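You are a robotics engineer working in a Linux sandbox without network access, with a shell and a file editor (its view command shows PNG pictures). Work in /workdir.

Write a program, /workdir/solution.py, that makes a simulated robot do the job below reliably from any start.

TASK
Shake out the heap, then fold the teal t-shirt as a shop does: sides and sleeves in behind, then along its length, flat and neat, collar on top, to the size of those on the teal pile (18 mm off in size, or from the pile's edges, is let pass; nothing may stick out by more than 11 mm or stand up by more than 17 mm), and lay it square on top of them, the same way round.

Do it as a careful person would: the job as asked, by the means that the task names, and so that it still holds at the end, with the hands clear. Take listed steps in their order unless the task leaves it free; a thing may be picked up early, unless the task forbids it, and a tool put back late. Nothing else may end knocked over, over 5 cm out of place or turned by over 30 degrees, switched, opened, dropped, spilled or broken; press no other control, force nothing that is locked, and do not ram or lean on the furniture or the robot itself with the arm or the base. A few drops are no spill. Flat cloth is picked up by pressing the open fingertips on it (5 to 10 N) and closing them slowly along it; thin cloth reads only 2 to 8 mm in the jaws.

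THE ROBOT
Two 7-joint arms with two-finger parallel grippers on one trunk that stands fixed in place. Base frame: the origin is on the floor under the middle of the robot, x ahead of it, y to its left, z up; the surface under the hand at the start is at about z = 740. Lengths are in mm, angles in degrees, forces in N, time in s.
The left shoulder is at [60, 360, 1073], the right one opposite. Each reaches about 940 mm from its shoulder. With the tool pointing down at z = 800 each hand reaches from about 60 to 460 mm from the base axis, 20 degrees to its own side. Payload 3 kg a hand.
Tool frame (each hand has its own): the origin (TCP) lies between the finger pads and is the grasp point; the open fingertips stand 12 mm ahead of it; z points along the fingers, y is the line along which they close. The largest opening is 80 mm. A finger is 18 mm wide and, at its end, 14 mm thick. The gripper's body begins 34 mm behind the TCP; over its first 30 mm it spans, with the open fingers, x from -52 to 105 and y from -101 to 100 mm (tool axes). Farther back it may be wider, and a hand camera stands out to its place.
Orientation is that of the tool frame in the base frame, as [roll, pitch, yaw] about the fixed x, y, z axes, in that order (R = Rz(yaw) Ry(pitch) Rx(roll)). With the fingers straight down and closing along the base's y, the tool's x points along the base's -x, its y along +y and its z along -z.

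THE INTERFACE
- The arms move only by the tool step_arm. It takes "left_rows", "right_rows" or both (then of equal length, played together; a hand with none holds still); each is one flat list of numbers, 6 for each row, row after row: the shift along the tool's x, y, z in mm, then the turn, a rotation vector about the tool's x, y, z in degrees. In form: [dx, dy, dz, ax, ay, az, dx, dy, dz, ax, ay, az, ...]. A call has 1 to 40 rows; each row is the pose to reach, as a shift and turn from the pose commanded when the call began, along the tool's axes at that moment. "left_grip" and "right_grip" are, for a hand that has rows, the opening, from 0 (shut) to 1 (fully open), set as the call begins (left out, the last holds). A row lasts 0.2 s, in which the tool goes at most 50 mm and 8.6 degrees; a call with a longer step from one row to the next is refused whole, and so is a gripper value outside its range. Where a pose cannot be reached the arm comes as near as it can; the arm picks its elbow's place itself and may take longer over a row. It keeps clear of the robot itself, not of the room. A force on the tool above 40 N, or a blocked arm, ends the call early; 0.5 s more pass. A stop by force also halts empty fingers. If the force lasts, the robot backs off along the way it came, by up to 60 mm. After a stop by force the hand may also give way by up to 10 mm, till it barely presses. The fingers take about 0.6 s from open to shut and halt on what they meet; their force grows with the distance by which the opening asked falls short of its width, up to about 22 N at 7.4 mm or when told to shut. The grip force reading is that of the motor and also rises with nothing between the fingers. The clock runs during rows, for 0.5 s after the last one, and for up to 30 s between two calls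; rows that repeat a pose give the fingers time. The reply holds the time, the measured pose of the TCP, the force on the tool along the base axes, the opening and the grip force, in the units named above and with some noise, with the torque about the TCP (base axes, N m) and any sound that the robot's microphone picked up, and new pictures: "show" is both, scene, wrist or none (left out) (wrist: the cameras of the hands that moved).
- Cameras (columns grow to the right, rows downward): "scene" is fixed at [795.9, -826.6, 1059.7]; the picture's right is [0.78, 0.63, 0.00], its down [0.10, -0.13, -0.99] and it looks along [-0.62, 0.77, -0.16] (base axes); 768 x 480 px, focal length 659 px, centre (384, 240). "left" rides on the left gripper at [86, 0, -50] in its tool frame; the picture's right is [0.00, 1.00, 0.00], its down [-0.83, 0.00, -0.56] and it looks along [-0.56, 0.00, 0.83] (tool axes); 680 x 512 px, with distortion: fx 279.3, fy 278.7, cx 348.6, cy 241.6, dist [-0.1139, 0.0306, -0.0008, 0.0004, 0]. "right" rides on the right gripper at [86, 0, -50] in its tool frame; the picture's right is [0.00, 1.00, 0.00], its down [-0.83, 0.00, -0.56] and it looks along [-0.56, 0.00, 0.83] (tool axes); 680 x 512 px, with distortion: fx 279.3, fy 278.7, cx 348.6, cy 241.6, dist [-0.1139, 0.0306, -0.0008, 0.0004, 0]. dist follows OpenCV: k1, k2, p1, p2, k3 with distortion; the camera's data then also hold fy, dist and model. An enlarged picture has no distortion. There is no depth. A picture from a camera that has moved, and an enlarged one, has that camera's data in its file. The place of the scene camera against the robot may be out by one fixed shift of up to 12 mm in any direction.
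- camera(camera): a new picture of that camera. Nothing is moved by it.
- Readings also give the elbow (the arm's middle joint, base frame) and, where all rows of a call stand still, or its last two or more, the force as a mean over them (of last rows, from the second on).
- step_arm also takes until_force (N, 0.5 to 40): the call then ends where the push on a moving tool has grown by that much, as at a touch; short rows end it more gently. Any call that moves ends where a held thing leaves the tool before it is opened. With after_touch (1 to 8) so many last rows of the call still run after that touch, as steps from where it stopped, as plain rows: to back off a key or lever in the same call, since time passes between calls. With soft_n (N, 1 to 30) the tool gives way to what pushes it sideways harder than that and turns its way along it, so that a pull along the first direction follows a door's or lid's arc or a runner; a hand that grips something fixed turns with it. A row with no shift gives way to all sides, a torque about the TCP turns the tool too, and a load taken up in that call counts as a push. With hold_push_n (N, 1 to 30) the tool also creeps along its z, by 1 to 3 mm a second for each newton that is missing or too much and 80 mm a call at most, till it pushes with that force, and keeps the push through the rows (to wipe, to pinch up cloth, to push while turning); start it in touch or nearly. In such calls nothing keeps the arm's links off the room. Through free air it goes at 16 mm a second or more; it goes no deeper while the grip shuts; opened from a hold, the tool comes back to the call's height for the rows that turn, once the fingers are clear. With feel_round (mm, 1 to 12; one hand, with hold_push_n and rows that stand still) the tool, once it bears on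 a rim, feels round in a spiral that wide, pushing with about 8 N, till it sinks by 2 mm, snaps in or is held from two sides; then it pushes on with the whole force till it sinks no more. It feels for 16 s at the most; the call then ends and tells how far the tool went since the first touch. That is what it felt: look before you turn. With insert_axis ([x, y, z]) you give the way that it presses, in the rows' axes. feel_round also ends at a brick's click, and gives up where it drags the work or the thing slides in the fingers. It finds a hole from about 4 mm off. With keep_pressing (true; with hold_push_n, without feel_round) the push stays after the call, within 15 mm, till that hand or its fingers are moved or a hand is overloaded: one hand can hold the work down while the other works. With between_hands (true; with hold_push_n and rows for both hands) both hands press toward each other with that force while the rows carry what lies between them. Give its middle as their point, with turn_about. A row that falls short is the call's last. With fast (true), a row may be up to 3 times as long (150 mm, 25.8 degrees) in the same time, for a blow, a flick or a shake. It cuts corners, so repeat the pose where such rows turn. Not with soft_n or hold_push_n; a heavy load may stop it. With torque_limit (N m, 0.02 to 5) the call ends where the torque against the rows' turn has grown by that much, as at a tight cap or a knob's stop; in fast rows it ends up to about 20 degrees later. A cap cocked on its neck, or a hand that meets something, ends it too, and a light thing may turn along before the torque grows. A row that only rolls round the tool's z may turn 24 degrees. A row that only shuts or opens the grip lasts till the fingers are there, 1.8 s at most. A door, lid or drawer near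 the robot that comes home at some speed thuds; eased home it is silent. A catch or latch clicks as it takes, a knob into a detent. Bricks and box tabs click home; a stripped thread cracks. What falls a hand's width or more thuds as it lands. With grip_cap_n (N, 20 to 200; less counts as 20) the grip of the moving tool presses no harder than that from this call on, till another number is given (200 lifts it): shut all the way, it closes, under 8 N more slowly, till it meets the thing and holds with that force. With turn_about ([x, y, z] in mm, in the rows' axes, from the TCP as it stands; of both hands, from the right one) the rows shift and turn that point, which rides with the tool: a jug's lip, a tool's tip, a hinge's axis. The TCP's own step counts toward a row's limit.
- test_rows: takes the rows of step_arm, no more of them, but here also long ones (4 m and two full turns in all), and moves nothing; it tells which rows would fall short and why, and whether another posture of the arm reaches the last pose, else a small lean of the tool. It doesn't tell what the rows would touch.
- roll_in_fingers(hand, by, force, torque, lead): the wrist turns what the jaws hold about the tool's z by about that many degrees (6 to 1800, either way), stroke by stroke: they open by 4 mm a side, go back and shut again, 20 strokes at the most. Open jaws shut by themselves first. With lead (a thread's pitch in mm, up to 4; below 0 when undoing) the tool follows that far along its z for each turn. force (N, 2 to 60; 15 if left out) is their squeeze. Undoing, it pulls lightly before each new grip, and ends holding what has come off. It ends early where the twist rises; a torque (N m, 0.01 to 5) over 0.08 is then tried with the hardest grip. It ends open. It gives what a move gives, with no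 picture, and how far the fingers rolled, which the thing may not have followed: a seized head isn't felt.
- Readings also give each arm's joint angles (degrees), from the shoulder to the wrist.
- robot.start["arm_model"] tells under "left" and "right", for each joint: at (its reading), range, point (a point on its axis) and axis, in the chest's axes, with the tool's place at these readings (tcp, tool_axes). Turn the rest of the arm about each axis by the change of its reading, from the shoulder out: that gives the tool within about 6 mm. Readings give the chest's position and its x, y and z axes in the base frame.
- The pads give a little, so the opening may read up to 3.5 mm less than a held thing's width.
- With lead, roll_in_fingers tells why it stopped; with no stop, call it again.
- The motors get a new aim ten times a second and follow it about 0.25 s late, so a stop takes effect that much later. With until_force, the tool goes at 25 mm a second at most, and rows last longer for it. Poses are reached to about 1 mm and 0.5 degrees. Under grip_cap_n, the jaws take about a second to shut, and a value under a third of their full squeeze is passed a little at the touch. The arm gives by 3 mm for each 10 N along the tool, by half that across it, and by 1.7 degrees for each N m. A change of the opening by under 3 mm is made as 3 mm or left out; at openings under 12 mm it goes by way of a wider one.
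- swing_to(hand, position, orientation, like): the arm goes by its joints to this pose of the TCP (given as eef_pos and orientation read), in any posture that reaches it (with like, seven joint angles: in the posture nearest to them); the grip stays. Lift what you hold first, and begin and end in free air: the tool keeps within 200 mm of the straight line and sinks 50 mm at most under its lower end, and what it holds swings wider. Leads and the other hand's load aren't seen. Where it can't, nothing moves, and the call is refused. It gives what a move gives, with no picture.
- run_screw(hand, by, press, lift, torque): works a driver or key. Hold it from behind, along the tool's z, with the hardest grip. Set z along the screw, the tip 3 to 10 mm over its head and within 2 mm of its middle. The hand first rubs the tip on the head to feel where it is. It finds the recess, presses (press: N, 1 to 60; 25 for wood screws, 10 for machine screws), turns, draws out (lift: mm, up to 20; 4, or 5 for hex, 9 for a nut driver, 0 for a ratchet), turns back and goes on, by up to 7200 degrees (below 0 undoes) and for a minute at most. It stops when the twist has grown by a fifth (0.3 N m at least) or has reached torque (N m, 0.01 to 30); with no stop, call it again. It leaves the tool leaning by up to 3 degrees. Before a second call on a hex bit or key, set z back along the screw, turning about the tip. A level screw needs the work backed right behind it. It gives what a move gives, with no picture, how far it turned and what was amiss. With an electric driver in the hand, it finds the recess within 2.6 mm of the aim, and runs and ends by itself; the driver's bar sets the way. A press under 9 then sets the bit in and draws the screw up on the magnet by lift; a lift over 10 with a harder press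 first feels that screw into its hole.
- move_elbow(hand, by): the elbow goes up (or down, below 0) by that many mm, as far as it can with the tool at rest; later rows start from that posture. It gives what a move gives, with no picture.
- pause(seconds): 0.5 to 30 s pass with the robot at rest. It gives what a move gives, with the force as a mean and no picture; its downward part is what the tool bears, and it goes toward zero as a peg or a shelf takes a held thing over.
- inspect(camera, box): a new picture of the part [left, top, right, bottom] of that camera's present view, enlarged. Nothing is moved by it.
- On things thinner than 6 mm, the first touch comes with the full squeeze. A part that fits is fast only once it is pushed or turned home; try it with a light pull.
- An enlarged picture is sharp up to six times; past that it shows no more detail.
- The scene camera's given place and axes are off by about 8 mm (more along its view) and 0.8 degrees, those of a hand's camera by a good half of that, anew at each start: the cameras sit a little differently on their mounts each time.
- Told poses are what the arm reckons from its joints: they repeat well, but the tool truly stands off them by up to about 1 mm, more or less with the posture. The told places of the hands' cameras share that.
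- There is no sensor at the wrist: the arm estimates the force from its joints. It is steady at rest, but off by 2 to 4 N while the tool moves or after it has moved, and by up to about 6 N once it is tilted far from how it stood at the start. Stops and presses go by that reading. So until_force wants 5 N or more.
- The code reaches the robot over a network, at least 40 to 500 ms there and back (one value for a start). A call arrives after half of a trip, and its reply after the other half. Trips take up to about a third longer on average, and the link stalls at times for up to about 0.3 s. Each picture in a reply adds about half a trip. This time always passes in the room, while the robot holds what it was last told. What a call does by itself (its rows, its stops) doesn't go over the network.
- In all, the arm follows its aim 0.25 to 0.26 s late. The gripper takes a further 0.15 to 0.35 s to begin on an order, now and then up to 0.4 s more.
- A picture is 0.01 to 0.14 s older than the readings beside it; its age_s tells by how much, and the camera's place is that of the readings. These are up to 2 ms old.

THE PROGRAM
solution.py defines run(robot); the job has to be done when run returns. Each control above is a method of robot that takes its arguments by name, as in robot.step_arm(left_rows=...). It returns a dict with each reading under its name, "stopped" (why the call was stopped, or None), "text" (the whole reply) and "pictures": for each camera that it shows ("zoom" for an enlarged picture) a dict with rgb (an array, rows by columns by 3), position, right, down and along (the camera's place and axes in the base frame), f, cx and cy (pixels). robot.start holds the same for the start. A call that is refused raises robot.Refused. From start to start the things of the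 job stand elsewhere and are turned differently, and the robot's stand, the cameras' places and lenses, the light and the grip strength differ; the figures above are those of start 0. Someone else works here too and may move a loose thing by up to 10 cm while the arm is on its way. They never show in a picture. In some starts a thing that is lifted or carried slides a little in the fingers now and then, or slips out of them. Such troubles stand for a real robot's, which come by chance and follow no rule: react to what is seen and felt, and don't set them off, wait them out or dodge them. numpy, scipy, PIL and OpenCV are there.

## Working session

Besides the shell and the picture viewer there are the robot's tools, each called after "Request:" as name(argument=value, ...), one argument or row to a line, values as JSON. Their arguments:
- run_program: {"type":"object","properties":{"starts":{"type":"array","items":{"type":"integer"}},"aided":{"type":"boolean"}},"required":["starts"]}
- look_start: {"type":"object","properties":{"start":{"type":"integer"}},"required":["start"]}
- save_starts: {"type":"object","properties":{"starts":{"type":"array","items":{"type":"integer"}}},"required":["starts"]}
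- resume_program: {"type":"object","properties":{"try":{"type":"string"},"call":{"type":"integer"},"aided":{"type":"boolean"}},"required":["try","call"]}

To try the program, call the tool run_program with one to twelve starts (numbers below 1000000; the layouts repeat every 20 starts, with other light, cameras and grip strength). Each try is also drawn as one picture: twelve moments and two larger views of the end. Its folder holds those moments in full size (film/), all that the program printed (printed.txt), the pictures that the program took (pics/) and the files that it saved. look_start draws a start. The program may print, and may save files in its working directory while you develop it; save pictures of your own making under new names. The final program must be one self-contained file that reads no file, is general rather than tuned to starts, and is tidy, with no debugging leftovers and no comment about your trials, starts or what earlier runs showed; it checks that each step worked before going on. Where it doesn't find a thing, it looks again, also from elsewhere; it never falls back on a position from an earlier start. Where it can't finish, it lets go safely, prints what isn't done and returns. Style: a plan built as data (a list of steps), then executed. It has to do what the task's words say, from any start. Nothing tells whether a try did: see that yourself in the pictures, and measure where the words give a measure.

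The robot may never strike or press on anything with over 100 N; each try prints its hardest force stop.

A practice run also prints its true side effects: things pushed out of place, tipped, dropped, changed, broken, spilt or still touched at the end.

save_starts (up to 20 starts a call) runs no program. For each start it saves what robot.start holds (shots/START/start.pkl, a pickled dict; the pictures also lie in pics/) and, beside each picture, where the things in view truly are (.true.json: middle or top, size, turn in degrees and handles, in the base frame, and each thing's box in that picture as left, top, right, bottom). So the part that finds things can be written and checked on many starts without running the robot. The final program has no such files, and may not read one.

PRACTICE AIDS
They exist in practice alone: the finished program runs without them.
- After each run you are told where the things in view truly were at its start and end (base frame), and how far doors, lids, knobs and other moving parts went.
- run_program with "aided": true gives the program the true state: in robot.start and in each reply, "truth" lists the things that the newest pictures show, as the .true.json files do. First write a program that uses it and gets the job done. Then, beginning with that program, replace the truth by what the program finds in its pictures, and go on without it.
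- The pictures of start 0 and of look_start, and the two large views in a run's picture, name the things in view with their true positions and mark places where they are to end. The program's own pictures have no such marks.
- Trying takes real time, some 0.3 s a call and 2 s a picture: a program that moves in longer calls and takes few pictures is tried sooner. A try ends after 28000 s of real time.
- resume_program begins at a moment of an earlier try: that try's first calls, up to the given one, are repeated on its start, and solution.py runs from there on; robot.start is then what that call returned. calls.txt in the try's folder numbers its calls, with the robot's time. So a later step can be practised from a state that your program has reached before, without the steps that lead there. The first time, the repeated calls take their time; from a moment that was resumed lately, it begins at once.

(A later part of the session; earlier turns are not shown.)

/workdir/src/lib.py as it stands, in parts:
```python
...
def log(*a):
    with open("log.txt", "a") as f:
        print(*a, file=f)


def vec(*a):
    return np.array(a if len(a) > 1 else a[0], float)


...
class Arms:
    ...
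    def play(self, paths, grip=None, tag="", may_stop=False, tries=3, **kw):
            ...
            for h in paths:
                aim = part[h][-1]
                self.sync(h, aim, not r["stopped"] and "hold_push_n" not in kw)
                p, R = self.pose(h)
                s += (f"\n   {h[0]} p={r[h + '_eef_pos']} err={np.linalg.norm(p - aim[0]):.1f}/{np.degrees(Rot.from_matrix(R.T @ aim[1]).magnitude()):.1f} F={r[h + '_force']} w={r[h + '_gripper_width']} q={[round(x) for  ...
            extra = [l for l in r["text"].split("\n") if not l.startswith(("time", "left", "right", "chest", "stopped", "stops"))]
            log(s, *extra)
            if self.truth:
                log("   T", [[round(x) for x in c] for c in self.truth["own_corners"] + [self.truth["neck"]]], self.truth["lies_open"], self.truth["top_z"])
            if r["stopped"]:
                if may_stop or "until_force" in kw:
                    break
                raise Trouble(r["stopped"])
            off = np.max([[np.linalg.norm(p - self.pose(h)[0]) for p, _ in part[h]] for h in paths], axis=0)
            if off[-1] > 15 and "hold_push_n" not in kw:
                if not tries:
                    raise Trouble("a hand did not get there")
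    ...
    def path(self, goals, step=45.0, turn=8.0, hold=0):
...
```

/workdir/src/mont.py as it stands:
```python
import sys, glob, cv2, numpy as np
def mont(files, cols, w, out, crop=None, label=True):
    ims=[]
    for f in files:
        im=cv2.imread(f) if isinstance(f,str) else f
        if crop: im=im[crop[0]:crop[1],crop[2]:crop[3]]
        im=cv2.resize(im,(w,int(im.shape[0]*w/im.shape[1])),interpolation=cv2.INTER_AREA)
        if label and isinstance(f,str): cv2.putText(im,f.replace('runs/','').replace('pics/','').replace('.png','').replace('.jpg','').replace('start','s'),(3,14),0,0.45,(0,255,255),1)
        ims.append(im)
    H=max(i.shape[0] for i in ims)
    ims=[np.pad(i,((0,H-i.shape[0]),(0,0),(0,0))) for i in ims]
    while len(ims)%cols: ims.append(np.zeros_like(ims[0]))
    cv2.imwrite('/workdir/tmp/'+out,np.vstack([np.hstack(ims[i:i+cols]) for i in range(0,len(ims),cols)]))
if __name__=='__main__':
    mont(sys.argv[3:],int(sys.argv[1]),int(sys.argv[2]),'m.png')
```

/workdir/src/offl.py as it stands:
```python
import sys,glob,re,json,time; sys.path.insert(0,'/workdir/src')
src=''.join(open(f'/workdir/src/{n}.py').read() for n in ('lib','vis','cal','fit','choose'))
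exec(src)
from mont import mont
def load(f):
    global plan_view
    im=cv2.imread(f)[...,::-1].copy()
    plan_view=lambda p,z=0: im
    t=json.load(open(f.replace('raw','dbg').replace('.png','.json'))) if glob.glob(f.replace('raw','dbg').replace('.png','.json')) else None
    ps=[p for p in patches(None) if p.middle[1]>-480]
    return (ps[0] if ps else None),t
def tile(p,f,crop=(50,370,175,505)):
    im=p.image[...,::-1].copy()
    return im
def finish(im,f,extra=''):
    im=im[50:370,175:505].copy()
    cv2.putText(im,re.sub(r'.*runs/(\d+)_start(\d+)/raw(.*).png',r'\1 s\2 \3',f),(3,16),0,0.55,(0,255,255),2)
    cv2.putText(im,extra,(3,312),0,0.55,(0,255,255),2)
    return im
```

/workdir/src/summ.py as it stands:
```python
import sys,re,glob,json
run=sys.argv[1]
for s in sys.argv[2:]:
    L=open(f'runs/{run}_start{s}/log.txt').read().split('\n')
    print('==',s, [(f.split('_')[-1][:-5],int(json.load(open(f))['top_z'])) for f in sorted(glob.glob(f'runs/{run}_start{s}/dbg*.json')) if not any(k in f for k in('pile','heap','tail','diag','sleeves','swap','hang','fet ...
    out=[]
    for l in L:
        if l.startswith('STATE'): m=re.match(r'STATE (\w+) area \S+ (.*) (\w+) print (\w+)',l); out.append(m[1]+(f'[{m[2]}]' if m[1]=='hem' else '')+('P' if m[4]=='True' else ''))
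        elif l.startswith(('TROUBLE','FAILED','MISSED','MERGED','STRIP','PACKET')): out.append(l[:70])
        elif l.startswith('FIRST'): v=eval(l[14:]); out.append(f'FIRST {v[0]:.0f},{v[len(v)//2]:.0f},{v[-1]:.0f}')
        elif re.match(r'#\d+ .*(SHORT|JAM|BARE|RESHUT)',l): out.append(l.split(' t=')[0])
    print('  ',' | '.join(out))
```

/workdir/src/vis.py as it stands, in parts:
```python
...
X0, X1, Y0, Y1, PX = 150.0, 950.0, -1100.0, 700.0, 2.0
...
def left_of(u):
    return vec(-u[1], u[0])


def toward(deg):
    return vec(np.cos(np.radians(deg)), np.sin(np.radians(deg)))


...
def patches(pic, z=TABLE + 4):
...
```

Request:
run_program(
  starts=[8,9,10,11,12,13,14,15,16,17,18,19],
  aided=true,
)

```text
start 8: the program ran to its end; ended at 474 s after 171 calls; force stops 0; side effects: none; picture: runs/015_start8/film.png
truly, at the start (base frame, mm): teal t-shirt middle [497.0, -275.0, 775.0], its own corners (two of the hem, then the upper outer ends) [[416.0, -270.0, 742.0], [492.0, -252.0, 741.0], [514.0, -373.0, 741.0], [436.0, -202.0, 743.0]], the middle of its top edge [588.0, -328.0, 741.0], 17% lying open; folded teal t-shirt middle [520.0, -689.0, 771.0], turned -111.0 degrees; folded teal t-shirt middle [530.0, -686.0, 750.0], turned -113.0 degrees
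truly, at the end (base frame, mm): teal t-shirt middle [513.0, -679.0, 793.0], its own corners (two of the hem, then the upper outer ends) [[652.0, -674.0, 795.0], [624.0, -764.0, 794.0], [513.0, -658.0, 789.0], [553.0, -705.0, 799.0]], the middle of its top edge [613.0, -726.0, 788.0], 29% lying open; folded teal t-shirt middle [527.0, -684.0, 771.0], turned -112.0 degrees; folded teal t-shirt middle [533.0, -688.0, 750.0], turned -115.0 degrees

start 9: the program ran to its end; ended at 442 s after 145 calls; force stops 0; side effects: class pile was pushed out of place; picture: runs/015_start9/film.png
truly, at the start (base frame, mm): teal t-shirt middle [497.0, -275.0, 775.0], its own corners (two of the hem, then the upper outer ends) [[416.0, -270.0, 742.0], [492.0, -252.0, 741.0], [514.0, -373.0, 741.0], [436.0, -202.0, 743.0]], the middle of its top edge [588.0, -328.0, 741.0], 17% lying open
truly, at the end (base frame, mm): teal t-shirt middle [456.0, -246.0, 794.0], its own corners (two of the hem, then the upper outer ends) [[585.0, -195.0, 793.0], [591.0, -313.0, 797.0], [448.0, -236.0, 786.0], [502.0, -258.0, 799.0]], the middle of its top edge [562.0, -237.0, 788.0], 29% lying open; folded teal t-shirt middle [469.0, -246.0, 771.0], turned -88.0 degrees; folded teal t-shirt middle [479.0, -248.0, 750.0], turned -89.0 degrees

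start 10: the program ran to its end; ended at 519 s after 184 calls; force stops 0; side effects: none; picture: runs/015_start10/film.png
truly, at the start (base frame, mm): teal t-shirt middle [497.0, -275.0, 775.0], its own corners (two of the hem, then the upper outer ends) [[416.0, -270.0, 742.0], [492.0, -252.0, 741.0], [514.0, -373.0, 741.0], [436.0, -202.0, 743.0]], the middle of its top edge [588.0, -328.0, 741.0], 17% lying open; folded teal t-shirt middle [480.0, -622.0, 771.0], turned -99.0 degrees; folded teal t-shirt middle [489.0, -626.0, 750.0], turned -101.0 degrees
truly, at the end (base frame, mm): teal t-shirt middle [471.0, -622.0, 792.0], its own corners (two of the hem, then the upper outer ends) [[618.0, -585.0, 781.0], [580.0, -718.0, 795.0], [494.0, -586.0, 787.0], [490.0, -675.0, 799.0]], the middle of its top edge [582.0, -653.0, 789.0], 29% lying open; folded teal t-shirt middle [485.0, -616.0, 771.0], turned -101.0 degrees; folded teal t-shirt middle [491.0, -629.0, 750.0], turned -104.0 degrees

start 11: the program ran to its end; ended at 346 s after 125 calls; force stops 0; side effects: none; picture: runs/015_start11/film.png
truly, at the start (base frame, mm): teal t-shirt middle [480.0, -295.0, 775.0], its own corners (two of the hem, then the upper outer ends) [[560.0, -299.0, 742.0], [484.0, -318.0, 741.0], [462.0, -197.0, 741.0], [540.0, -368.0, 743.0]], the middle of its top edge [388.0, -242.0, 741.0], 17% lying open; folded teal t-shirt middle [481.0, -679.0, 771.0], turned -108.0 degrees; folded teal t-shirt middle [491.0, -678.0, 750.0], turned -111.0 degrees
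truly, at the end (base frame, mm): teal t-shirt middle [472.0, -670.0, 792.0], its own corners (two of the hem, then the upper outer ends) [[620.0, -667.0, 793.0], [566.0, -789.0, 793.0], [515.0, -694.0, 789.0], [471.0, -714.0, 808.0]], the middle of its top edge [578.0, -689.0, 788.0], 30% lying open; folded teal t-shirt middle [490.0, -674.0, 771.0], turned -110.0 degrees; folded teal t-shirt middle [495.0, -679.0, 750.0], turned -113.0 degrees

start 12: the program ran to its end; ended at 384 s after 138 calls; force stops 0; side effects: none; picture: runs/015_start12/film.png
truly, at the start (base frame, mm): teal t-shirt middle [480.0, -295.0, 775.0], its own corners (two of the hem, then the upper outer ends) [[560.0, -299.0, 742.0], [484.0, -318.0, 741.0], [462.0, -197.0, 741.0], [540.0, -368.0, 743.0]], the middle of its top edge [388.0, -242.0, 741.0], 17% lying open; folded teal t-shirt middle [494.0, -637.0, 771.0], turned -104.0 degrees; folded teal t-shirt middle [504.0, -639.0, 750.0], turned -107.0 degrees
truly, at the end (base frame, mm): teal t-shirt middle [484.0, -629.0, 792.0], its own corners (two of the hem, then the upper outer ends) [[620.0, -605.0, 792.0], [591.0, -713.0, 792.0], [486.0, -623.0, 786.0], [489.0, -671.0, 799.0]], the middle of its top edge [596.0, -653.0, 788.0], 29% lying open; folded teal t-shirt middle [498.0, -632.0, 771.0], turned -106.0 degrees; folded teal t-shirt middle [504.0, -641.0, 750.0], turned -109.0 degrees

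start 13: the program ran to its end; ended at 449 s after 156 calls; force stops 0; side effects: class pile was pushed out of place; picture: runs/015_start13/film.png
truly, at the start (base frame, mm): teal t-shirt middle [497.0, -275.0, 775.0], its own corners (two of the hem, then the upper outer ends) [[416.0, -270.0, 742.0], [492.0, -252.0, 741.0], [514.0, -373.0, 741.0], [436.0, -202.0, 743.0]], the middle of its top edge [588.0, -328.0, 741.0], 17% lying open; folded teal t-shirt middle [451.0, -687.0, 771.0], turned -100.0 degrees; folded teal t-shirt middle [460.0, -691.0, 750.0], turned -103.0 degrees
truly, at the end (base frame, mm): teal t-shirt middle [467.0, -246.0, 795.0], its own corners (two of the hem, then the upper outer ends) [[583.0, -165.0, 796.0], [581.0, -319.0, 792.0], [487.0, -229.0, 792.0], [521.0, -222.0, 787.0]], the middle of its top edge [588.0, -238.0, 787.0], 28% lying open; folded teal t-shirt middle [466.0, -244.0, 771.0], turned -86.0 degrees; folded teal t-shirt middle [476.0, -247.0, 750.0], turned -89.0 degrees

start 14: the program ran to its end; ended at 418 s after 138 calls; force stops 0; side effects: class pile was pushed out of place; picture: runs/015_start14/film.png
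truly, at the start (base frame, mm): teal t-shirt middle [497.0, -275.0, 775.0], its own corners (two of the hem, then the upper outer ends) [[416.0, -270.0, 742.0], [492.0, -252.0, 741.0], [514.0, -373.0, 741.0], [436.0, -202.0, 743.0]], the middle of its top edge [588.0, -328.0, 741.0], 17% lying open; folded teal t-shirt middle [538.0, -676.0, 771.0], turned -97.0 degrees; folded teal t-shirt middle [547.0, -679.0, 750.0], turned -99.0 degrees
truly, at the end (base frame, mm): teal t-shirt middle [475.0, -243.0, 790.0], its own corners (two of the hem, then the upper outer ends) [[562.0, -141.0, 756.0], [596.0, -308.0, 789.0], [499.0, -209.0, 788.0], [559.0, -145.0, 794.0]], the middle of its top edge [587.0, -269.0, 789.0], 31% lying open; folded teal t-shirt middle [472.0, -246.0, 771.0], turned -87.0 degrees; folded teal t-shirt middle [483.0, -249.0, 750.0], turned -89.0 degrees

start 15: the program ran to its end; ended at 436 s after 151 calls; force stops 0; side effects: none; picture: runs/015_start15/film.png
truly, at the start (base frame, mm): teal t-shirt middle [480.0, -295.0, 775.0], its own corners (two of the hem, then the upper outer ends) [[560.0, -299.0, 742.0], [484.0, -318.0, 741.0], [462.0, -197.0, 741.0], [540.0, -368.0, 743.0]], the middle of its top edge [388.0, -242.0, 741.0], 17% lying open; folded teal t-shirt middle [547.0, -708.0, 771.0], turned -69.0 degrees; folded teal t-shirt middle [556.0, -697.0, 750.0], turned -71.0 degrees
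truly, at the end (base frame, mm): teal t-shirt middle [537.0, -707.0, 793.0], its own corners (two of the hem, then the upper outer ends) [[628.0, -595.0, 792.0], [658.0, -751.0, 784.0], [573.0, -683.0, 786.0], [579.0, -700.0, 802.0]], the middle of its top edge [653.0, -680.0, 789.0], 30% lying open; folded teal t-shirt middle [554.0, -700.0, 750.0], turned -74.0 degrees; mill leaflet middle [937.0, -805.0, 873.0], turned -90.0 degrees

start 16: the program ran to its end; ended at 416 s after 140 calls; force stops 0; side effects: none; picture: runs/015_start16/film.png
truly, at the start (base frame, mm): teal t-shirt middle [480.0, -295.0, 775.0], its own corners (two of the hem, then the upper outer ends) [[560.0, -299.0, 742.0], [484.0, -318.0, 741.0], [462.0, -197.0, 741.0], [540.0, -368.0, 743.0]], the middle of its top edge [388.0, -242.0, 741.0], 17% lying open; folded teal t-shirt middle [550.0, -722.0, 771.0], turned -62.0 degrees; folded teal t-shirt middle [556.0, -713.0, 750.0], turned -65.0 degrees
truly, at the end (base frame, mm): teal t-shirt middle [536.0, -725.0, 792.0], its own corners (two of the hem, then the upper outer ends) [[629.0, -600.0, 799.0], [687.0, -728.0, 800.0], [517.0, -736.0, 786.0], [575.0, -720.0, 798.0]], the middle of its top edge [635.0, -680.0, 788.0], 31% lying open; folded teal t-shirt middle [550.0, -717.0, 771.0], turned -65.0 degrees; folded teal t-shirt middle [559.0, -717.0, 750.0], turned -67.0 degrees; mill leaflet middle [937.0, -805.0, 873.0], turned -90.0 degrees

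start 17: the program ran to its end; ended at 585 s after 190 calls; force stops 1, the hardest at 40 N; side effects: class pile was pushed out of place; picture: runs/015_start17/film.png
truly, at the start (base frame, mm): teal t-shirt middle [497.0, -275.0, 775.0], its own corners (two of the hem, then the upper outer ends) [[416.0, -270.0, 742.0], [492.0, -252.0, 741.0], [514.0, -373.0, 741.0], [436.0, -202.0, 743.0]], the middle of its top edge [588.0, -328.0, 741.0], 17% lying open; folded teal t-shirt middle [559.0, -667.0, 771.0], turned -67.0 degrees; folded teal t-shirt middle [567.0, -657.0, 750.0], turned -70.0 degrees
truly, at the end (base frame, mm): teal t-shirt middle [467.0, -248.0, 793.0], its own corners (two of the hem, then the upper outer ends) [[600.0, -183.0, 792.0], [606.0, -300.0, 795.0], [459.0, -255.0, 786.0], [482.0, -288.0, 797.0]], the middle of its top edge [576.0, -242.0, 788.0], 30% lying open; folded teal t-shirt middle [477.0, -245.0, 771.0], turned -87.0 degrees; folded teal t-shirt middle [488.0, -246.0, 750.0], turned -88.0 degrees

start 18: the program ran to its end; ended at 401 s after 142 calls; force stops 0; side effects: class pile was pushed out of place; picture: runs/015_start18/film.png
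truly, at the start (base frame, mm): teal t-shirt middle [497.0, -275.0, 775.0], its own corners (two of the hem, then the upper outer ends) [[416.0, -270.0, 742.0], [492.0, -252.0, 741.0], [514.0, -373.0, 741.0], [436.0, -202.0, 743.0]], the middle of its top edge [588.0, -328.0, 741.0], 17% lying open; folded teal t-shirt middle [528.0, -654.0, 771.0], turned -59.0 degrees; folded teal t-shirt middle [534.0, -646.0, 750.0], turned -61.0 degrees
truly, at the end (base frame, mm): teal t-shirt middle [453.0, -252.0, 793.0], its own corners (two of the hem, then the upper outer ends) [[576.0, -181.0, 794.0], [578.0, -347.0, 792.0], [489.0, -232.0, 786.0], [471.0, -299.0, 792.0]], the middle of its top edge [572.0, -255.0, 790.0], 29% lying open; folded teal t-shirt middle [463.0, -246.0, 771.0], turned -90.0 degrees; folded teal t-shirt middle [471.0, -250.0, 750.0], turned -91.0 degrees

start 19: the program ran to its end; ended at 413 s after 141 calls; force stops 0; side effects: none; picture: runs/015_start19/film.png
truly, at the start (base frame, mm): teal t-shirt middle [480.0, -295.0, 775.0], its own corners (two of the hem, then the upper outer ends) [[560.0, -299.0, 742.0], [484.0, -318.0, 741.0], [462.0, -197.0, 741.0], [540.0, -368.0, 743.0]], the middle of its top edge [388.0, -242.0, 741.0], 17% lying open; folded teal t-shirt middle [574.0, -725.0, 771.0], turned -101.0 degrees; folded teal t-shirt middle [584.0, -728.0, 750.0], turned -103.0 degrees
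truly, at the end (base frame, mm): teal t-shirt middle [561.0, -723.0, 792.0], its own corners (two of the hem, then the upper outer ends) [[709.0, -687.0, 794.0], [675.0, -812.0, 794.0], [592.0, -706.0, 801.0], [565.0, -768.0, 798.0]], the middle of its top edge [670.0, -745.0, 787.0], 29% lying open; folded teal t-shirt middle [579.0, -719.0, 771.0], turned -103.0 degrees; folded teal t-shirt middle [585.0, -730.0, 750.0], turned -106.0 degrees; mill leaflet middle [937.0, -805.0, 873.0], turned -90.0 degrees
```

```bash
cd /workdir; python3 src/summ.py 015 $(seq 8 19); for s in $(seq 8 19); do echo "-- $s"; grep -h "^{\|^FOLD\|OUTLINE\|widths\|untwist\|BADFOLD" runs/015_start$s/log.txt | cut -c1-170; done
```

```text
== 8 [('hem', 759), ('hem', 763), ('side', 777), ('strip', 783), ('packet', 777), ('laid', 822), ('pat0', 820), ('pat1', 814), ('done', 814)]
   #22 BARE | diagonal | hem[w344-348 m1.6 L482 r264,254]P | swap | sleeves | hem[w338-344 m3.4 L488 r230,259] | STRIP [533.  25.] -177.2 478 193 | PACKET [385.  17.] -178.0 249 201 | #122 JAM | #165 JAM
== 9 [('hem', 763), ('side', 780), ('strip', 783), ('packet', 784)]
   diagonal | sleeves | hang | sleeves | hem[w342-346 m2.2 L485 r229,258] | STRIP [529.  25.] 177.6 479 199 | PACKET [379.  35.] 176.1 255 201 | #129 JAM | #141 release SHORT | #142 release SHORT SHORT | #143 release SHORT SHORT SHORT | FAILED a hand did not get there
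== 10 [('hem', 767), ('hem', 769), ('side', 769), ('strip', 782), ('packet', 778), ('laid', 819), ('pat0', 817), ('pat1', 817), ('done', 816)]
   diagonalP | sleevesP | hem[w344-348 m1.8 L481 r253,214]P | swap | sleeves | hem[w339-344 m3.8 L490 r255,235] | STRIP [532.  20.] 177.7 482 196 | PACKET [381.  29.] 177.8 254 207 | #133 JAM | #135 JAM
== 11 [('hem', 761), ('side', 761), ('strip', 784), ('packet', 780), ('laid', 823), ('pat0', 820), ('pat1', 819), ('done', 819)]
   diagonal | hem[w344-348 m1.8 L487 r265,213] | STRIP [521.  13.] -178.6 483 197 | PACKET [366.  10.] -179.8 259 203
== 12 [('hem', 762), ('side', 762), ('strip', 782), ('packet', 778), ('laid', 816), ('pat0', 813), ('pat1', 813), ('done', 813)]
   diagonal | sleeves | hem[w336-344 m3.2 L486 r262,266] | STRIP [529.  22.] -179.1 481 201 | PACKET [384.  19.] -179.2 249 206 | #91 JAM
== 13 [('hem', 762), ('hem', 777), ('side', 775), ('strip', 786), ('packet', 778)]
   #22 BARE | diagonalP | #42 BARE | sleevesP | hem[w333-336 m2.0 L481 r259,216]P | swap | #83 BARE | MISSED tip | sleeves | hem[w334-340 m4.0 L487 r215,253] | STRIP [533.  21.] 176.6 478 193 | PACKET [397.  35.] 174.4 245 201 | #139 JAM | #141 JAM | #143 JAM | FAILED stopped in row 19 (left hand): the arm was blocked (arm near th | #157 up SHORT
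== 14 [('hem', 774), ('hem', 778), ('side', 782), ('strip', 782), ('packet', 775)]
   #22 BARE | diagonalP | hem[w334-344 m1.9 L478 r207,211]P | swap | sleeves | hem[w336-340 m3.4 L485 r219,262] | STRIP [537.  28.] -179.4 476 192 | PACKET [393.  27.] 180.0 249 197 | #123 JAM | #125 JAM | FAILED stopped in row 7 (left hand): the arm was blocked (arm near the
== 15 [('hem', 762), ('side', 785), ('strip', 794), ('packet', 785), ('laid', 818), ('pat0', 818), ('pat1', 815), ('done', 815)]
   diagonal | #42 BARE | sleeves | hem[w344-350 m3.1 L486 r213,258] | STRIP [533.   0.] -178.0 479 201 | PACKET [396.  -4.] -179.7 247 207 | #94 JAM | #96 JAM | #98 JAM | #100 JAM | #143 JAM | #145 JAM
== 16 [('hem', 767), ('side', 777), ('strip', 782), ('packet', 779), ('laid', 819), ('pat0', 818), ('pat1', 813), ('done', 813)]
   diagonal | sleeves | hem[w342-344 m3.0 L484 r213,259] | STRIP [530.   8.] 179.3 477 198 | PACKET [375.  11.] 178.7 256 205 | #93 JAM
== 17 [('hem', 773), ('hem', 768), ('side', 770), ('strip', 791), ('packet', 782)]
   diagonal | hangP | #67 BARE | #69 RESHUT | sleevesP | hem[w336-344 m3.2 L476 r189,245]P | #91 BARE | swap | #110 BARE | sleeves | hem[w342-346 m3.3 L485 r267,253] | #145 fold SHORT | STRIP [531.  15.] 178.4 480 191 | #152 hover SHORT | #153 hover SHORT SHORT | MISSED edge | PACKET [378.  16.] 179.2 260 196 | #179 lay SHORT | #183 look pile SHORT | #184 look pile SHORT SHORT | #185 look pile SHORT SHORT SHORT | FAILED a hand did not get there | #189 up SHORT | #190 up SHORT SHORT | #191 up SHORT SHORT SHORT
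== 18 [('hem', 765), ('side', 772), ('strip', 771), ('packet', 783)]
   diagonal | sleeves | hangP | hem[w330-340 m3.8 L485 r256,258] | MISSED edge | STRIP [534.  27.] -177.9 478 202 | PACKET [392.  24.] -178.7 247 206 | #121 JAM | #135 look pile SHORT | #136 look pile SHORT SHORT | #137 look pile SHORT SHORT SHORT | FAILED a hand did not get there | #141 up SHORT | #142 up SHORT SHORT | #143 up SHORT SHORT SHORT
== 19 [('hem', 766), ('side', 769), ('strip', 783), ('packet', 778), ('laid', 816), ('pat0', 815), ('pat1', 815), ('done', 815)]
   diagonal | #41 BARE | sleeves | hem[w342-348 m2.9 L487 r263,218] | STRIP [526.  21.] -177.3 480 195 | PACKET [376.  15.] -177.8 252 198 | #94 JAM
-- 8
{'half': (89, 103), 'cuff_station': 14, 'cuff_slant': 0, 'fold_open': 40, 'shift': 7, 'deep': 26, 'lay_slant': 0, 'pats': (-103, -20)}
untwist right [33.3, 20.5, 8.1, 50.2, 9.3, 122.1, 45.2]
untwist left [19.4, -32.6, -31.0, 144.8, -17.9, 65.0, -29.5]
untwist left [-16.5, -27.4, 1.6, 145.0, 0.8, 62.5, -45.6]
FOLD left [6.0, 9.0, 9.0, 7.0, 5.0, 5.0, 5.0, 4.0, 4.0, 2.0, 3.0, 3.0, 1.0, 1.0, 1.0, 2.0, 2.0, 4.0, 2.0] 104
FOLD right [-11.0, -8.0, -8.0, -5.0, -4.0, -4.0, -3.0, -3.0, -2.0, -1.0, -3.0, -2.0, -4.0, -3.0, -4.0, -6.0, -7.0, -7.0, -6.0] 95
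   widths [174, 182, 184, 188, 190, 192, 192, 192, 194, 194, 198, 198, 188]
OUTLINE laid [-121.0, 118.0, -106.0, 115.0] [([469.0, -245.0, 771.0], 4.0, 0), ([481.0, -248.0, 750.0], 1.0, 0)]
OUTLINE pat0 [-123.0, 118.0, -106.0, 115.0] [([469.0, -245.0, 771.0], 4.0, 0), ([481.0, -248.0, 750.0], 1.0, 0)]
OUTLINE pat1 [-124.0, 118.0, -107.0, 114.0] [([469.0, -245.0, 771.0], 4.0, 0), ([481.0, -248.0, 750.0], 1.0, 0)]
OUTLINE done [-119.0, 123.0, -103.0, 119.0] [([527.0, -684.0, 771.0], -22.0, 0), ([533.0, -688.0, 750.0], -25.0, 0)]
-- 9
{'half': (97, 104), 'cuff_station': 14, 'cuff_slant': 3, 'fold_open': 40, 'shift': 11, 'deep': 26, 'lay_slant': 10, 'pats': (-103, -20)}
untwist right [33.4, 21.0, 7.4, 49.1, 10.0, 122.6, 45.1]
untwist left [-16.1, -27.4, 1.3, 145.0, 0.7, 62.6, -45.6]
FOLD left [-2.0, -1.0, -1.0, 1.0, 1.0, -0.0, 1.0, 2.0, 1.0, 1.0, 1.0, -1.0, -2.0, -3.0, -2.0, -1.0, -1.0, -0.0, 1.0] 104
FOLD right [-6.0, -5.0, -4.0, -2.0, -3.0, -3.0, -2.0, -1.0, -1.0, -2.0, -2.0, -3.0, -3.0, -4.0, -3.0, -2.0, -2.0, -4.0, -5.0] 100
   widths [186, 190, 195, 198, 198, 200, 200, 198, 196, 200, 202, 198, 197]
-- 10
{'half': (93, 103), 'cuff_station': 6, 'cuff_slant': 0, 'fold_open': 40, 'shift': 11, 'deep': 26, 'lay_slant': 10, 'pats': (-92, 50)}
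untwist right [33.3, 20.8, 7.8, 49.5, 9.9, 122.5, 45.3]
untwist left [19.7, -32.7, -31.2, 144.6, -18.0, 65.2, -29.8]
untwist left [-45.7, -31.9, 28.2, 145.0, 16.1, 64.5, -58.2]
untwist right [34.3, 20.1, 6.1, 50.7, 10.4, 121.7, 44.6]
FOLD left [-2.0, -1.0, -1.0, 2.0, 3.0, 4.0, 4.0, 4.0, 4.0, 5.0, 3.0, 2.0, 1.0, 2.0, 1.0, 1.0, 2.0, 3.0, 2.0] 103
FOLD right [-6.0, -5.0, -5.0, -5.0, -4.0, -4.0, -1.0, -3.0, -3.0, -2.0, -2.0, -1.0, -3.0, -3.0, -3.0, -4.0, -6.0, -7.0, -5.0] 97
   widths [178, 182, 188, 190, 194, 196, 198, 197, 198, 198, 196, 198, 194]
untwist right [25.1, 1.7, -13.3, 109.7, 5.2, 93.3, 11.0]
OUTLINE laid [-122.0, 126.0, -113.0, 102.0] [([468.0, -245.0, 771.0], 3.0, 0), ([478.0, -248.0, 750.0], 1.0, 0)]
OUTLINE pat0 [-124.0, 126.0, -112.0, 102.0] [([468.0, -245.0, 771.0], 3.0, 0), ([478.0, -248.0, 750.0], 1.0, 0)]
OUTLINE pat1 [-124.0, 126.0, -113.0, 102.0] [([468.0, -245.0, 771.0], 3.0, 0), ([478.0, -248.0, 750.0], 1.0, 0)]
untwist left [-18.0, -27.9, 3.0, 145.2, 1.7, 62.5, -45.8]
OUTLINE done [-121.0, 130.0, -110.0, 107.0] [([485.0, -616.0, 771.0], -11.0, 0), ([491.0, -629.0, 750.0], -14.0, 0)]
-- 11
{'half': (89, 103), 'cuff_station': 6, 'cuff_slant': 3, 'fold_open': 40, 'shift': 11, 'deep': 26, 'lay_slant': 0, 'pats': (-92, 50)}
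FOLD left [-1.0, 1.0, 2.0, 2.0, 1.0, -0.0, -1.0, 1.0, 0.0, -0.0, -1.0, -2.0, -3.0, -3.0, -4.0, -4.0, -6.0, -6.0, -7.0] 94
FOLD right [-4.0, -3.0, -1.0, -2.0, -2.0, -1.0, 1.0, 2.0, 4.0, 5.0, 6.0, 6.0, 6.0, 5.0, 5.0, 6.0, 8.0, 9.0, 8.0] 109
   widths [176, 182, 183, 187, 190, 193, 197, 197, 198, 199, 202, 201, 197]
untwist left [-16.9, -27.3, 1.9, 144.7, 1.0, 62.9, -45.7]
OUTLINE laid [-128.0, 116.0, -112.0, 116.0] [([468.0, -245.0, 771.0], 4.0, 0), ([479.0, -248.0, 750.0], 1.0, 0)]
OUTLINE pat0 [-130.0, 116.0, -112.0, 117.0] [([468.0, -245.0, 771.0], 4.0, 0), ([479.0, -248.0, 750.0], 1.0, 0)]
OUTLINE pat1 [-130.0, 116.0, -113.0, 117.0] [([468.0, -245.0, 771.0], 4.0, 0), ([479.0, -248.0, 750.0], 1.0, 0)]
OUTLINE done [-122.0, 126.0, -109.0, 121.0] [([490.0, -674.0, 771.0], -20.0, 0), ([495.0, -679.0, 750.0], -23.0, 0)]
-- 12
{'half': (97, 104), 'cuff_station': 14, 'cuff_slant': 0, 'fold_open': 60, 'shift': 7, 'deep': 20, 'lay_slant': 0, 'pats': (-103, -20)}
untwist right [34.1, 20.8, 7.1, 49.8, 9.6, 122.2, 45.3]
FOLD left [-2.0, -0.0, -1.0, -0.0, -1.0, -1.0, 1.0, -2.0, -2.0, -2.0, -2.0, -2.0, -3.0, -3.0, -3.0, -3.0, -2.0, -2.0, -2.0] 100
FOLD right [-6.0, -4.0, -4.0, -3.0, -3.0, -2.0, -2.0, -0.0, -0.0, -1.0, 1.0, 0.0, -0.0, 2.0, 1.0, 1.0, 1.0, 2.0, 2.0] 104
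   widths [186, 192, 194, 198, 198, 198, 200, 200, 202, 202, 206, 206, 206]
OUTLINE laid [-121.0, 111.0, -106.0, 116.0] [([468.0, -245.0, 771.0], 4.0, 0), ([479.0, -248.0, 750.0], 1.0, 0)]
OUTLINE pat0 [-124.0, 111.0, -106.0, 117.0] [([468.0, -245.0, 771.0], 4.0, 0), ([479.0, -248.0, 750.0], 1.0, 0)]
OUTLINE pat1 [-124.0, 111.0, -106.0, 117.0] [([468.0, -245.0, 771.0], 4.0, 0), ([479.0, -248.0, 750.0], 1.0, 0)]
OUTLINE done [-120.0, 115.0, -103.0, 119.0] [([498.0, -632.0, 771.0], -16.0, 0), ([504.0, -641.0, 750.0], -19.0, 0)]
-- 13
{'half': (93, 103), 'cuff_station': 14, 'cuff_slant': 3, 'fold_open': 60, 'shift': 7, 'deep': 20, 'lay_slant': 10, 'pats': (-103, -20)}
untwist right [34.2, 20.2, 6.3, 50.3, 10.5, 122.1, 44.7]
untwist left [-13.7, -27.6, -0.8, 145.1, -0.6, 62.5, -44.1]
untwist right [34.1, 21.1, 6.4, 49.1, 10.4, 122.9, 45.0]
FOLD left [3.0, 1.0, 1.0, 1.0, 1.0, 2.0, 2.0, 1.0, 0.0, 1.0, -1.0, -1.0, -2.0, -2.0, -4.0, -4.0, -2.0, -3.0, -1.0] 103
FOLD right [-9.0, -7.0, -6.0, -4.0, -2.0, -2.0, -3.0, -2.0, -3.0, -2.0, -3.0, -4.0, -3.0, -4.0, -4.0, -3.0, -2.0, -5.0, -6.0] 98
   widths [182, 184, 186, 192, 192, 192, 192, 192, 192, 194, 194, 194, 192]
-- 14
{'half': (89, 103), 'cuff_station': 6, 'cuff_slant': 0, 'fold_open': 60, 'shift': 7, 'deep': 20, 'lay_slant': 10, 'pats': (-92, 50)}
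untwist right [31.7, 20.4, 10.0, 50.3, 9.3, 121.9, 45.4]
untwist left [19.7, -32.8, -31.2, 144.7, -18.0, 65.3, -29.8]
untwist left [-14.3, -27.8, -0.5, 145.4, -0.3, 62.3, -45.0]
FOLD left [3.0, 4.0, 7.0, 8.0, 7.0, 8.0, 7.0, 6.0, 5.0, 4.0, 4.0, 2.0, 1.0, 0.0, -1.0, 0.0, -0.0, 1.0, 1.0] 102
FOLD right [-14.0, -12.0, -10.0, -10.0, -8.0, -7.0, -5.0, -3.0, -3.0, -3.0, -4.0, -4.0, -4.0, -4.0, -4.0, -6.0, -4.0, -5.0, -3.0] 98
   widths [172, 178, 184, 188, 190, 192, 192, 192, 192, 192, 196, 197, 180]
untwist left [19.7, -32.4, -31.1, 144.7, -18.0, 65.1, -29.7]
-- 15
{'half': (97, 104), 'cuff_station': 6, 'cuff_slant': 3, 'fold_open': 60, 'shift': 11, 'deep': 20, 'lay_slant': 0, 'pats': (-92, 50)}
untwist left [19.3, -32.6, -30.9, 144.7, -17.8, 65.1, -29.9]
untwist right [33.8, 20.8, 7.1, 49.8, 10.2, 122.2, 45.2]
untwist left [-16.4, -27.5, 1.6, 145.0, 0.7, 62.6, -45.4]
FOLD left [0.0, 1.0, 1.0, 1.0, 1.0, 1.0, 1.0, 1.0, -0.0, -0.0, -1.0, -2.0, -2.0, -2.0, -2.0, -3.0, -2.0, -2.0, -3.0] 101
FOLD right [-6.0, -5.0, -4.0, -2.0, -1.0, 0.0, 1.0, 1.0, 0.0, 2.0, 1.0, 2.0, 1.0, 3.0, 2.0, 2.0, 3.0, -0.0, -3.0] 104
   widths [188, 194, 197, 200, 202, 200, 201, 202, 200, 202, 202, 202, 190]
OUTLINE laid [-118.0, 118.0, -115.0, 118.0] [([476.0, -246.0, 771.0], 4.0, 0), ([488.0, -247.0, 750.0], 2.0, 0)]
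OUTLINE pat0 [-119.0, 119.0, -115.0, 118.0] [([476.0, -246.0, 771.0], 4.0, 0), ([488.0, -247.0, 750.0], 2.0, 0)]
OUTLINE pat1 [-119.0, 119.0, -114.0, 118.0] [([476.0, -246.0, 771.0], 4.0, 0), ([488.0, -247.0, 750.0], 2.0, 0)]
OUTLINE done [-124.0, 120.0, -114.0, 119.0] [([544.0, -705.0, 771.0], 17.0, 0), ([554.0, -700.0, 750.0], 16.0, 0)]
-- 16
{'half': (93, 103), 'cuff_station': 14, 'cuff_slant': 0, 'fold_open': 60, 'shift': 11, 'deep': 26, 'lay_slant': 0, 'pats': (-103, -20)}
untwist right [33.7, 20.3, 7.0, 50.3, 10.3, 121.7, 45.1]
untwist left [19.5, -32.4, -31.1, 144.7, -17.9, 65.0, -29.6]
FOLD left [-3.0, -3.0, -3.0, -3.0, -3.0, -3.0, -2.0, -0.0, -1.0, 0.0, 0.0, -0.0, -1.0, -1.0, -2.0, -1.0, 1.0, 1.0, 2.0] 103
FOLD right [1.0, 2.0, 2.0, 2.0, 2.0, 1.0, 1.0, 0.0, 2.0, 2.0, 2.0, 1.0, -1.0, 0.0, -0.0, -0.0, 2.0, 3.0, 1.0] 103
   widths [185, 188, 190, 190, 192, 196, 196, 198, 198, 200, 206, 204, 196]
untwist left [19.8, -32.3, -31.2, 144.5, -17.9, 65.2, -29.6]
OUTLINE laid [-121.0, 120.0, -114.0, 117.0] [([459.0, -245.0, 771.0], 3.0, 0), ([470.0, -247.0, 750.0], 2.0, 0)]
OUTLINE pat0 [-124.0, 119.0, -113.0, 117.0] [([459.0, -245.0, 771.0], 3.0, 0), ([470.0, -247.0, 750.0], 2.0, 0)]
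OUTLINE pat1 [-124.0, 119.0, -114.0, 117.0] [([459.0, -245.0, 771.0], 3.0, 0), ([470.0, -247.0, 750.0], 2.0, 0)]
OUTLINE done [-124.0, 125.0, -112.0, 117.0] [([550.0, -717.0, 771.0], 25.0, 0), ([559.0, -717.0, 750.0], 23.0, 0)]
-- 17
{'half': (89, 103), 'cuff_station': 14, 'cuff_slant': 3, 'fold_open': 60, 'shift': 11, 'deep': 26, 'lay_slant': 10, 'pats': (-103, -20)}
untwist right [33.5, 20.1, 7.6, 50.8, 9.6, 121.8, 45.0]
untwist left [-45.7, -31.7, 28.3, 144.8, 15.9, 64.3, -57.9]
FOLD left [1.0, 2.0, 2.0, 3.0, 2.0, 2.0, 1.0, 1.0, -0.0, 0.0, 1.0, -1.0, -2.0, -2.0, -3.0, -2.0, -2.0, -2.0, -3.0] 98
untwist left [-16.2, -27.5, 1.2, 145.2, 0.9, 62.2, -46.0]
FOLD right [-6.0, -4.0, -3.0, -3.0, -3.0, -3.0, -2.0, -2.0, 0.0, 1.0, -1.0, -1.0, -1.0, -0.0, -2.0, -2.0, -2.0, -1.0, -1.0] 99
   widths [176, 180, 184, 186, 186, 189, 190, 192, 192, 194, 196, 196, 188]
untwist left [-13.8, -27.6, -0.6, 145.0, -0.5, 62.5, -44.2]
-- 18
{'half': (97, 104), 'cuff_station': 6, 'cuff_slant': 0, 'fold_open': 40, 'shift': 7, 'deep': 26, 'lay_slant': 10, 'pats': (-92, 50)}
untwist right [33.4, 20.5, 7.2, 50.2, 10.4, 122.0, 45.1]
FOLD left [-1.0, -2.0, -4.0, 1.0, 3.0, 3.0, 3.0, 2.0, 2.0, 0.0, -2.0, -1.0, -3.0, -2.0, -2.0, -1.0, -3.0, -3.0, -5.0] 102
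FOLD right [-1.0, 0.0, 1.0, 3.0, 3.0, 2.0, 4.0, 3.0, 2.0, 3.0, 2.0, 1.0, 2.0, 1.0, 0.0, 2.0, 0.0, 1.0, 1.0] 104
   widths [190, 194, 200, 204, 204, 204, 204, 202, 202, 204, 204, 202, 196]
-- 19
{'half': (93, 103), 'cuff_station': 6, 'cuff_slant': 3, 'fold_open': 40, 'shift': 7, 'deep': 26, 'lay_slant': 0, 'pats': (-92, 50)}
untwist left [19.5, -32.8, -31.2, 144.9, -18.1, 64.9, -29.4]
untwist left [-18.3, -27.8, 3.1, 145.3, 1.8, 62.4, -46.4]
FOLD left [-1.0, 1.0, 4.0, 4.0, 4.0, 3.0, 4.0, 4.0, 2.0, 2.0, 1.0, 2.0, -0.0, -2.0, -2.0, -1.0, -2.0, -2.0, -2.0] 100
FOLD right [-5.0, -4.0, -3.0, -3.0, -2.0, -1.0, -2.0, -2.0, -1.0, -2.0, -2.0, -0.0, 0.0, -1.0, -2.0, -4.0, -2.0, -4.0, -3.0] 98
   widths [180, 186, 190, 194, 194, 196, 196, 196, 196, 196, 196, 196, 184]
untwist right [24.6, 3.9, 16.9, 96.3, 10.1, 92.8, 40.9]
OUTLINE laid [-123.0, 116.0, -108.0, 108.0] [([473.0, -245.0, 771.0], 4.0, 0), ([484.0, -247.0, 750.0], 1.0, 0)]
OUTLINE pat0 [-125.0, 115.0, -109.0, 108.0] [([473.0, -245.0, 771.0], 4.0, 0), ([484.0, -247.0, 750.0], 1.0, 0)]
OUTLINE pat1 [-125.0, 116.0, -109.0, 109.0] [([473.0, -245.0, 771.0], 4.0, 0), ([484.0, -247.0, 750.0], 1.0, 0)]
OUTLINE done [-122.0, 123.0, -107.0, 109.0] [([579.0, -719.0, 771.0], -13.0, 0), ([585.0, -730.0, 750.0], -16.0, 0)]
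```

```bash
cd /workdir && cat > src/final.py <<'E'
"""Outline of the laid shirt in the frame of the true upper box."""
import sys; sys.path.insert(0,'/workdir/src')
from offl import *
import offl,os
run=sys.argv[1]; tiles=[]; name=os.environ.get('NAME','laid')
for s in sys.argv[2:]:
    L=open(f'runs/{run}_start{s}/log.txt').read()
    fs=sorted(glob.glob(f'runs/{run}_start{s}/raw*{name}.png'))
    if not fs: continue
    fs=fs[-1:]
    m=re.findall(r'OUTLINE '+name+r' .*?\[\(\[(.*?)\], (\S+),',L)[-1]
    c=np.array(eval(m[0]))[:2]; deg=float(m[1]); u=toward(deg); v=left_of(u)
    im=cv2.imread(fs[0])[...,::-1].copy(); offl.plan_view=lambda p,z=0: im
    p=min(offl.patches(None),key=lambda p:np.linalg.norm(p.middle-c))
    t=json.load(open(fs[0].replace('raw','dbg').replace('.png','.json')))
    st=lambda q:[int(round(x)) for x in ((np.array(q)[:2]-c)@u,(np.array(q)[:2]-c)@v)]
    S,T=(p.points-c)@u,(p.points-c)@v
    print(s,'s',S.min().round(),S.max().round(),'t',T.min().round(),T.max().round(),'top',t['top_z'],'mid',st(t['centre']),'N',st(t['neck']),'own',[st(q) for q in t['own_corners']],'corners',[st(q)+[int(q[2])] for q in t['corners']])
    k=np.arange(150,-150,-1.); g=c+k[:,None,None]*u+k[None,:,None]*v
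    rc=((vec(X1,Y1)-g)/PX).astype('f4'); o=cv2.remap(im[...,::-1],rc[...,1],rc[...,0],cv2.INTER_CUBIC)
    cv2.rectangle(o,(150-107,150-122),(150+107,150+122),(0,255,255),1); cv2.putText(o,f"s{s} {t['top_z']:.0f}",(3,16),0,0.55,(0,0,255),2); tiles.append(o)
mont(tiles,min(6,len(tiles)),300,'m.png')
E
python3 src/final.py 015 $(seq 8 19)
```

```text
8 s -119.0 120.0 t -107.0 114.0 top 822.0 mid [-14, 1] N [95, -4] own [[111, 58], [120, -36], [-21, 18], [33, -6]] corners [[-116, 92, 799], [-111, -101, 789], [125, -96, 778], [110, 118, 780]]
10 s -121.0 126.0 t -113.0 102.0 top 819.0 mid [-13, -8] N [101, -16] own [[124, 57], [113, -80], [3, 32], [16, -55]] corners [[-112, 91, 794], [-110, -104, 792], [111, -110, 781], [123, 94, 777]]
11 s -127.0 117.0 t -113.0 115.0 top 823.0 mid [-18, -1] N [87, 18] own [[119, 54], [111, -81], [31, -9], [-4, -43]] corners [[-124, 96, 807], [-112, -100, 789], [106, -116, 775], [115, 107, 785]]
12 s -120.0 111.0 t -108.0 114.0 top 816.0 mid [-14, 1] N [100, 8] own [[109, 62], [111, -51], [-14, 8], [2, -38]] corners [[-120, 97, 806], [-107, -99, 801], [113, -105, 777], [107, 112, 785]]
15 s -117.0 119.0 t -118.0 116.0 top 818.0 mid [-8, 2] N [109, -10] own [[112, 79], [95, -78], [34, 13], [33, -2]] corners [[-108, 103, 804], [-113, -100, 794], [85, -115, 806], [110, 111, 782]]
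16 s -121.0 119.0 t -114.0 116.0 top 819.0 mid [-16, 0] N [92, 0] own [[119, 76], [120, -64], [-37, -3], [21, -11]] corners [[-114, 100, 798], [-113, -100, 796], [118, -104, 789], [111, 116, 768]]
19 s -122.0 116.0 t -110.0 106.0 top 816.0 mid [-16, -5] N [92, -2] own [[119, 62], [113, -66], [9, 18], [-2, -48]] corners [[-115, 96, 794], [-117, -107, 808], [108, -112, 774], [112, 111, 782]]
```

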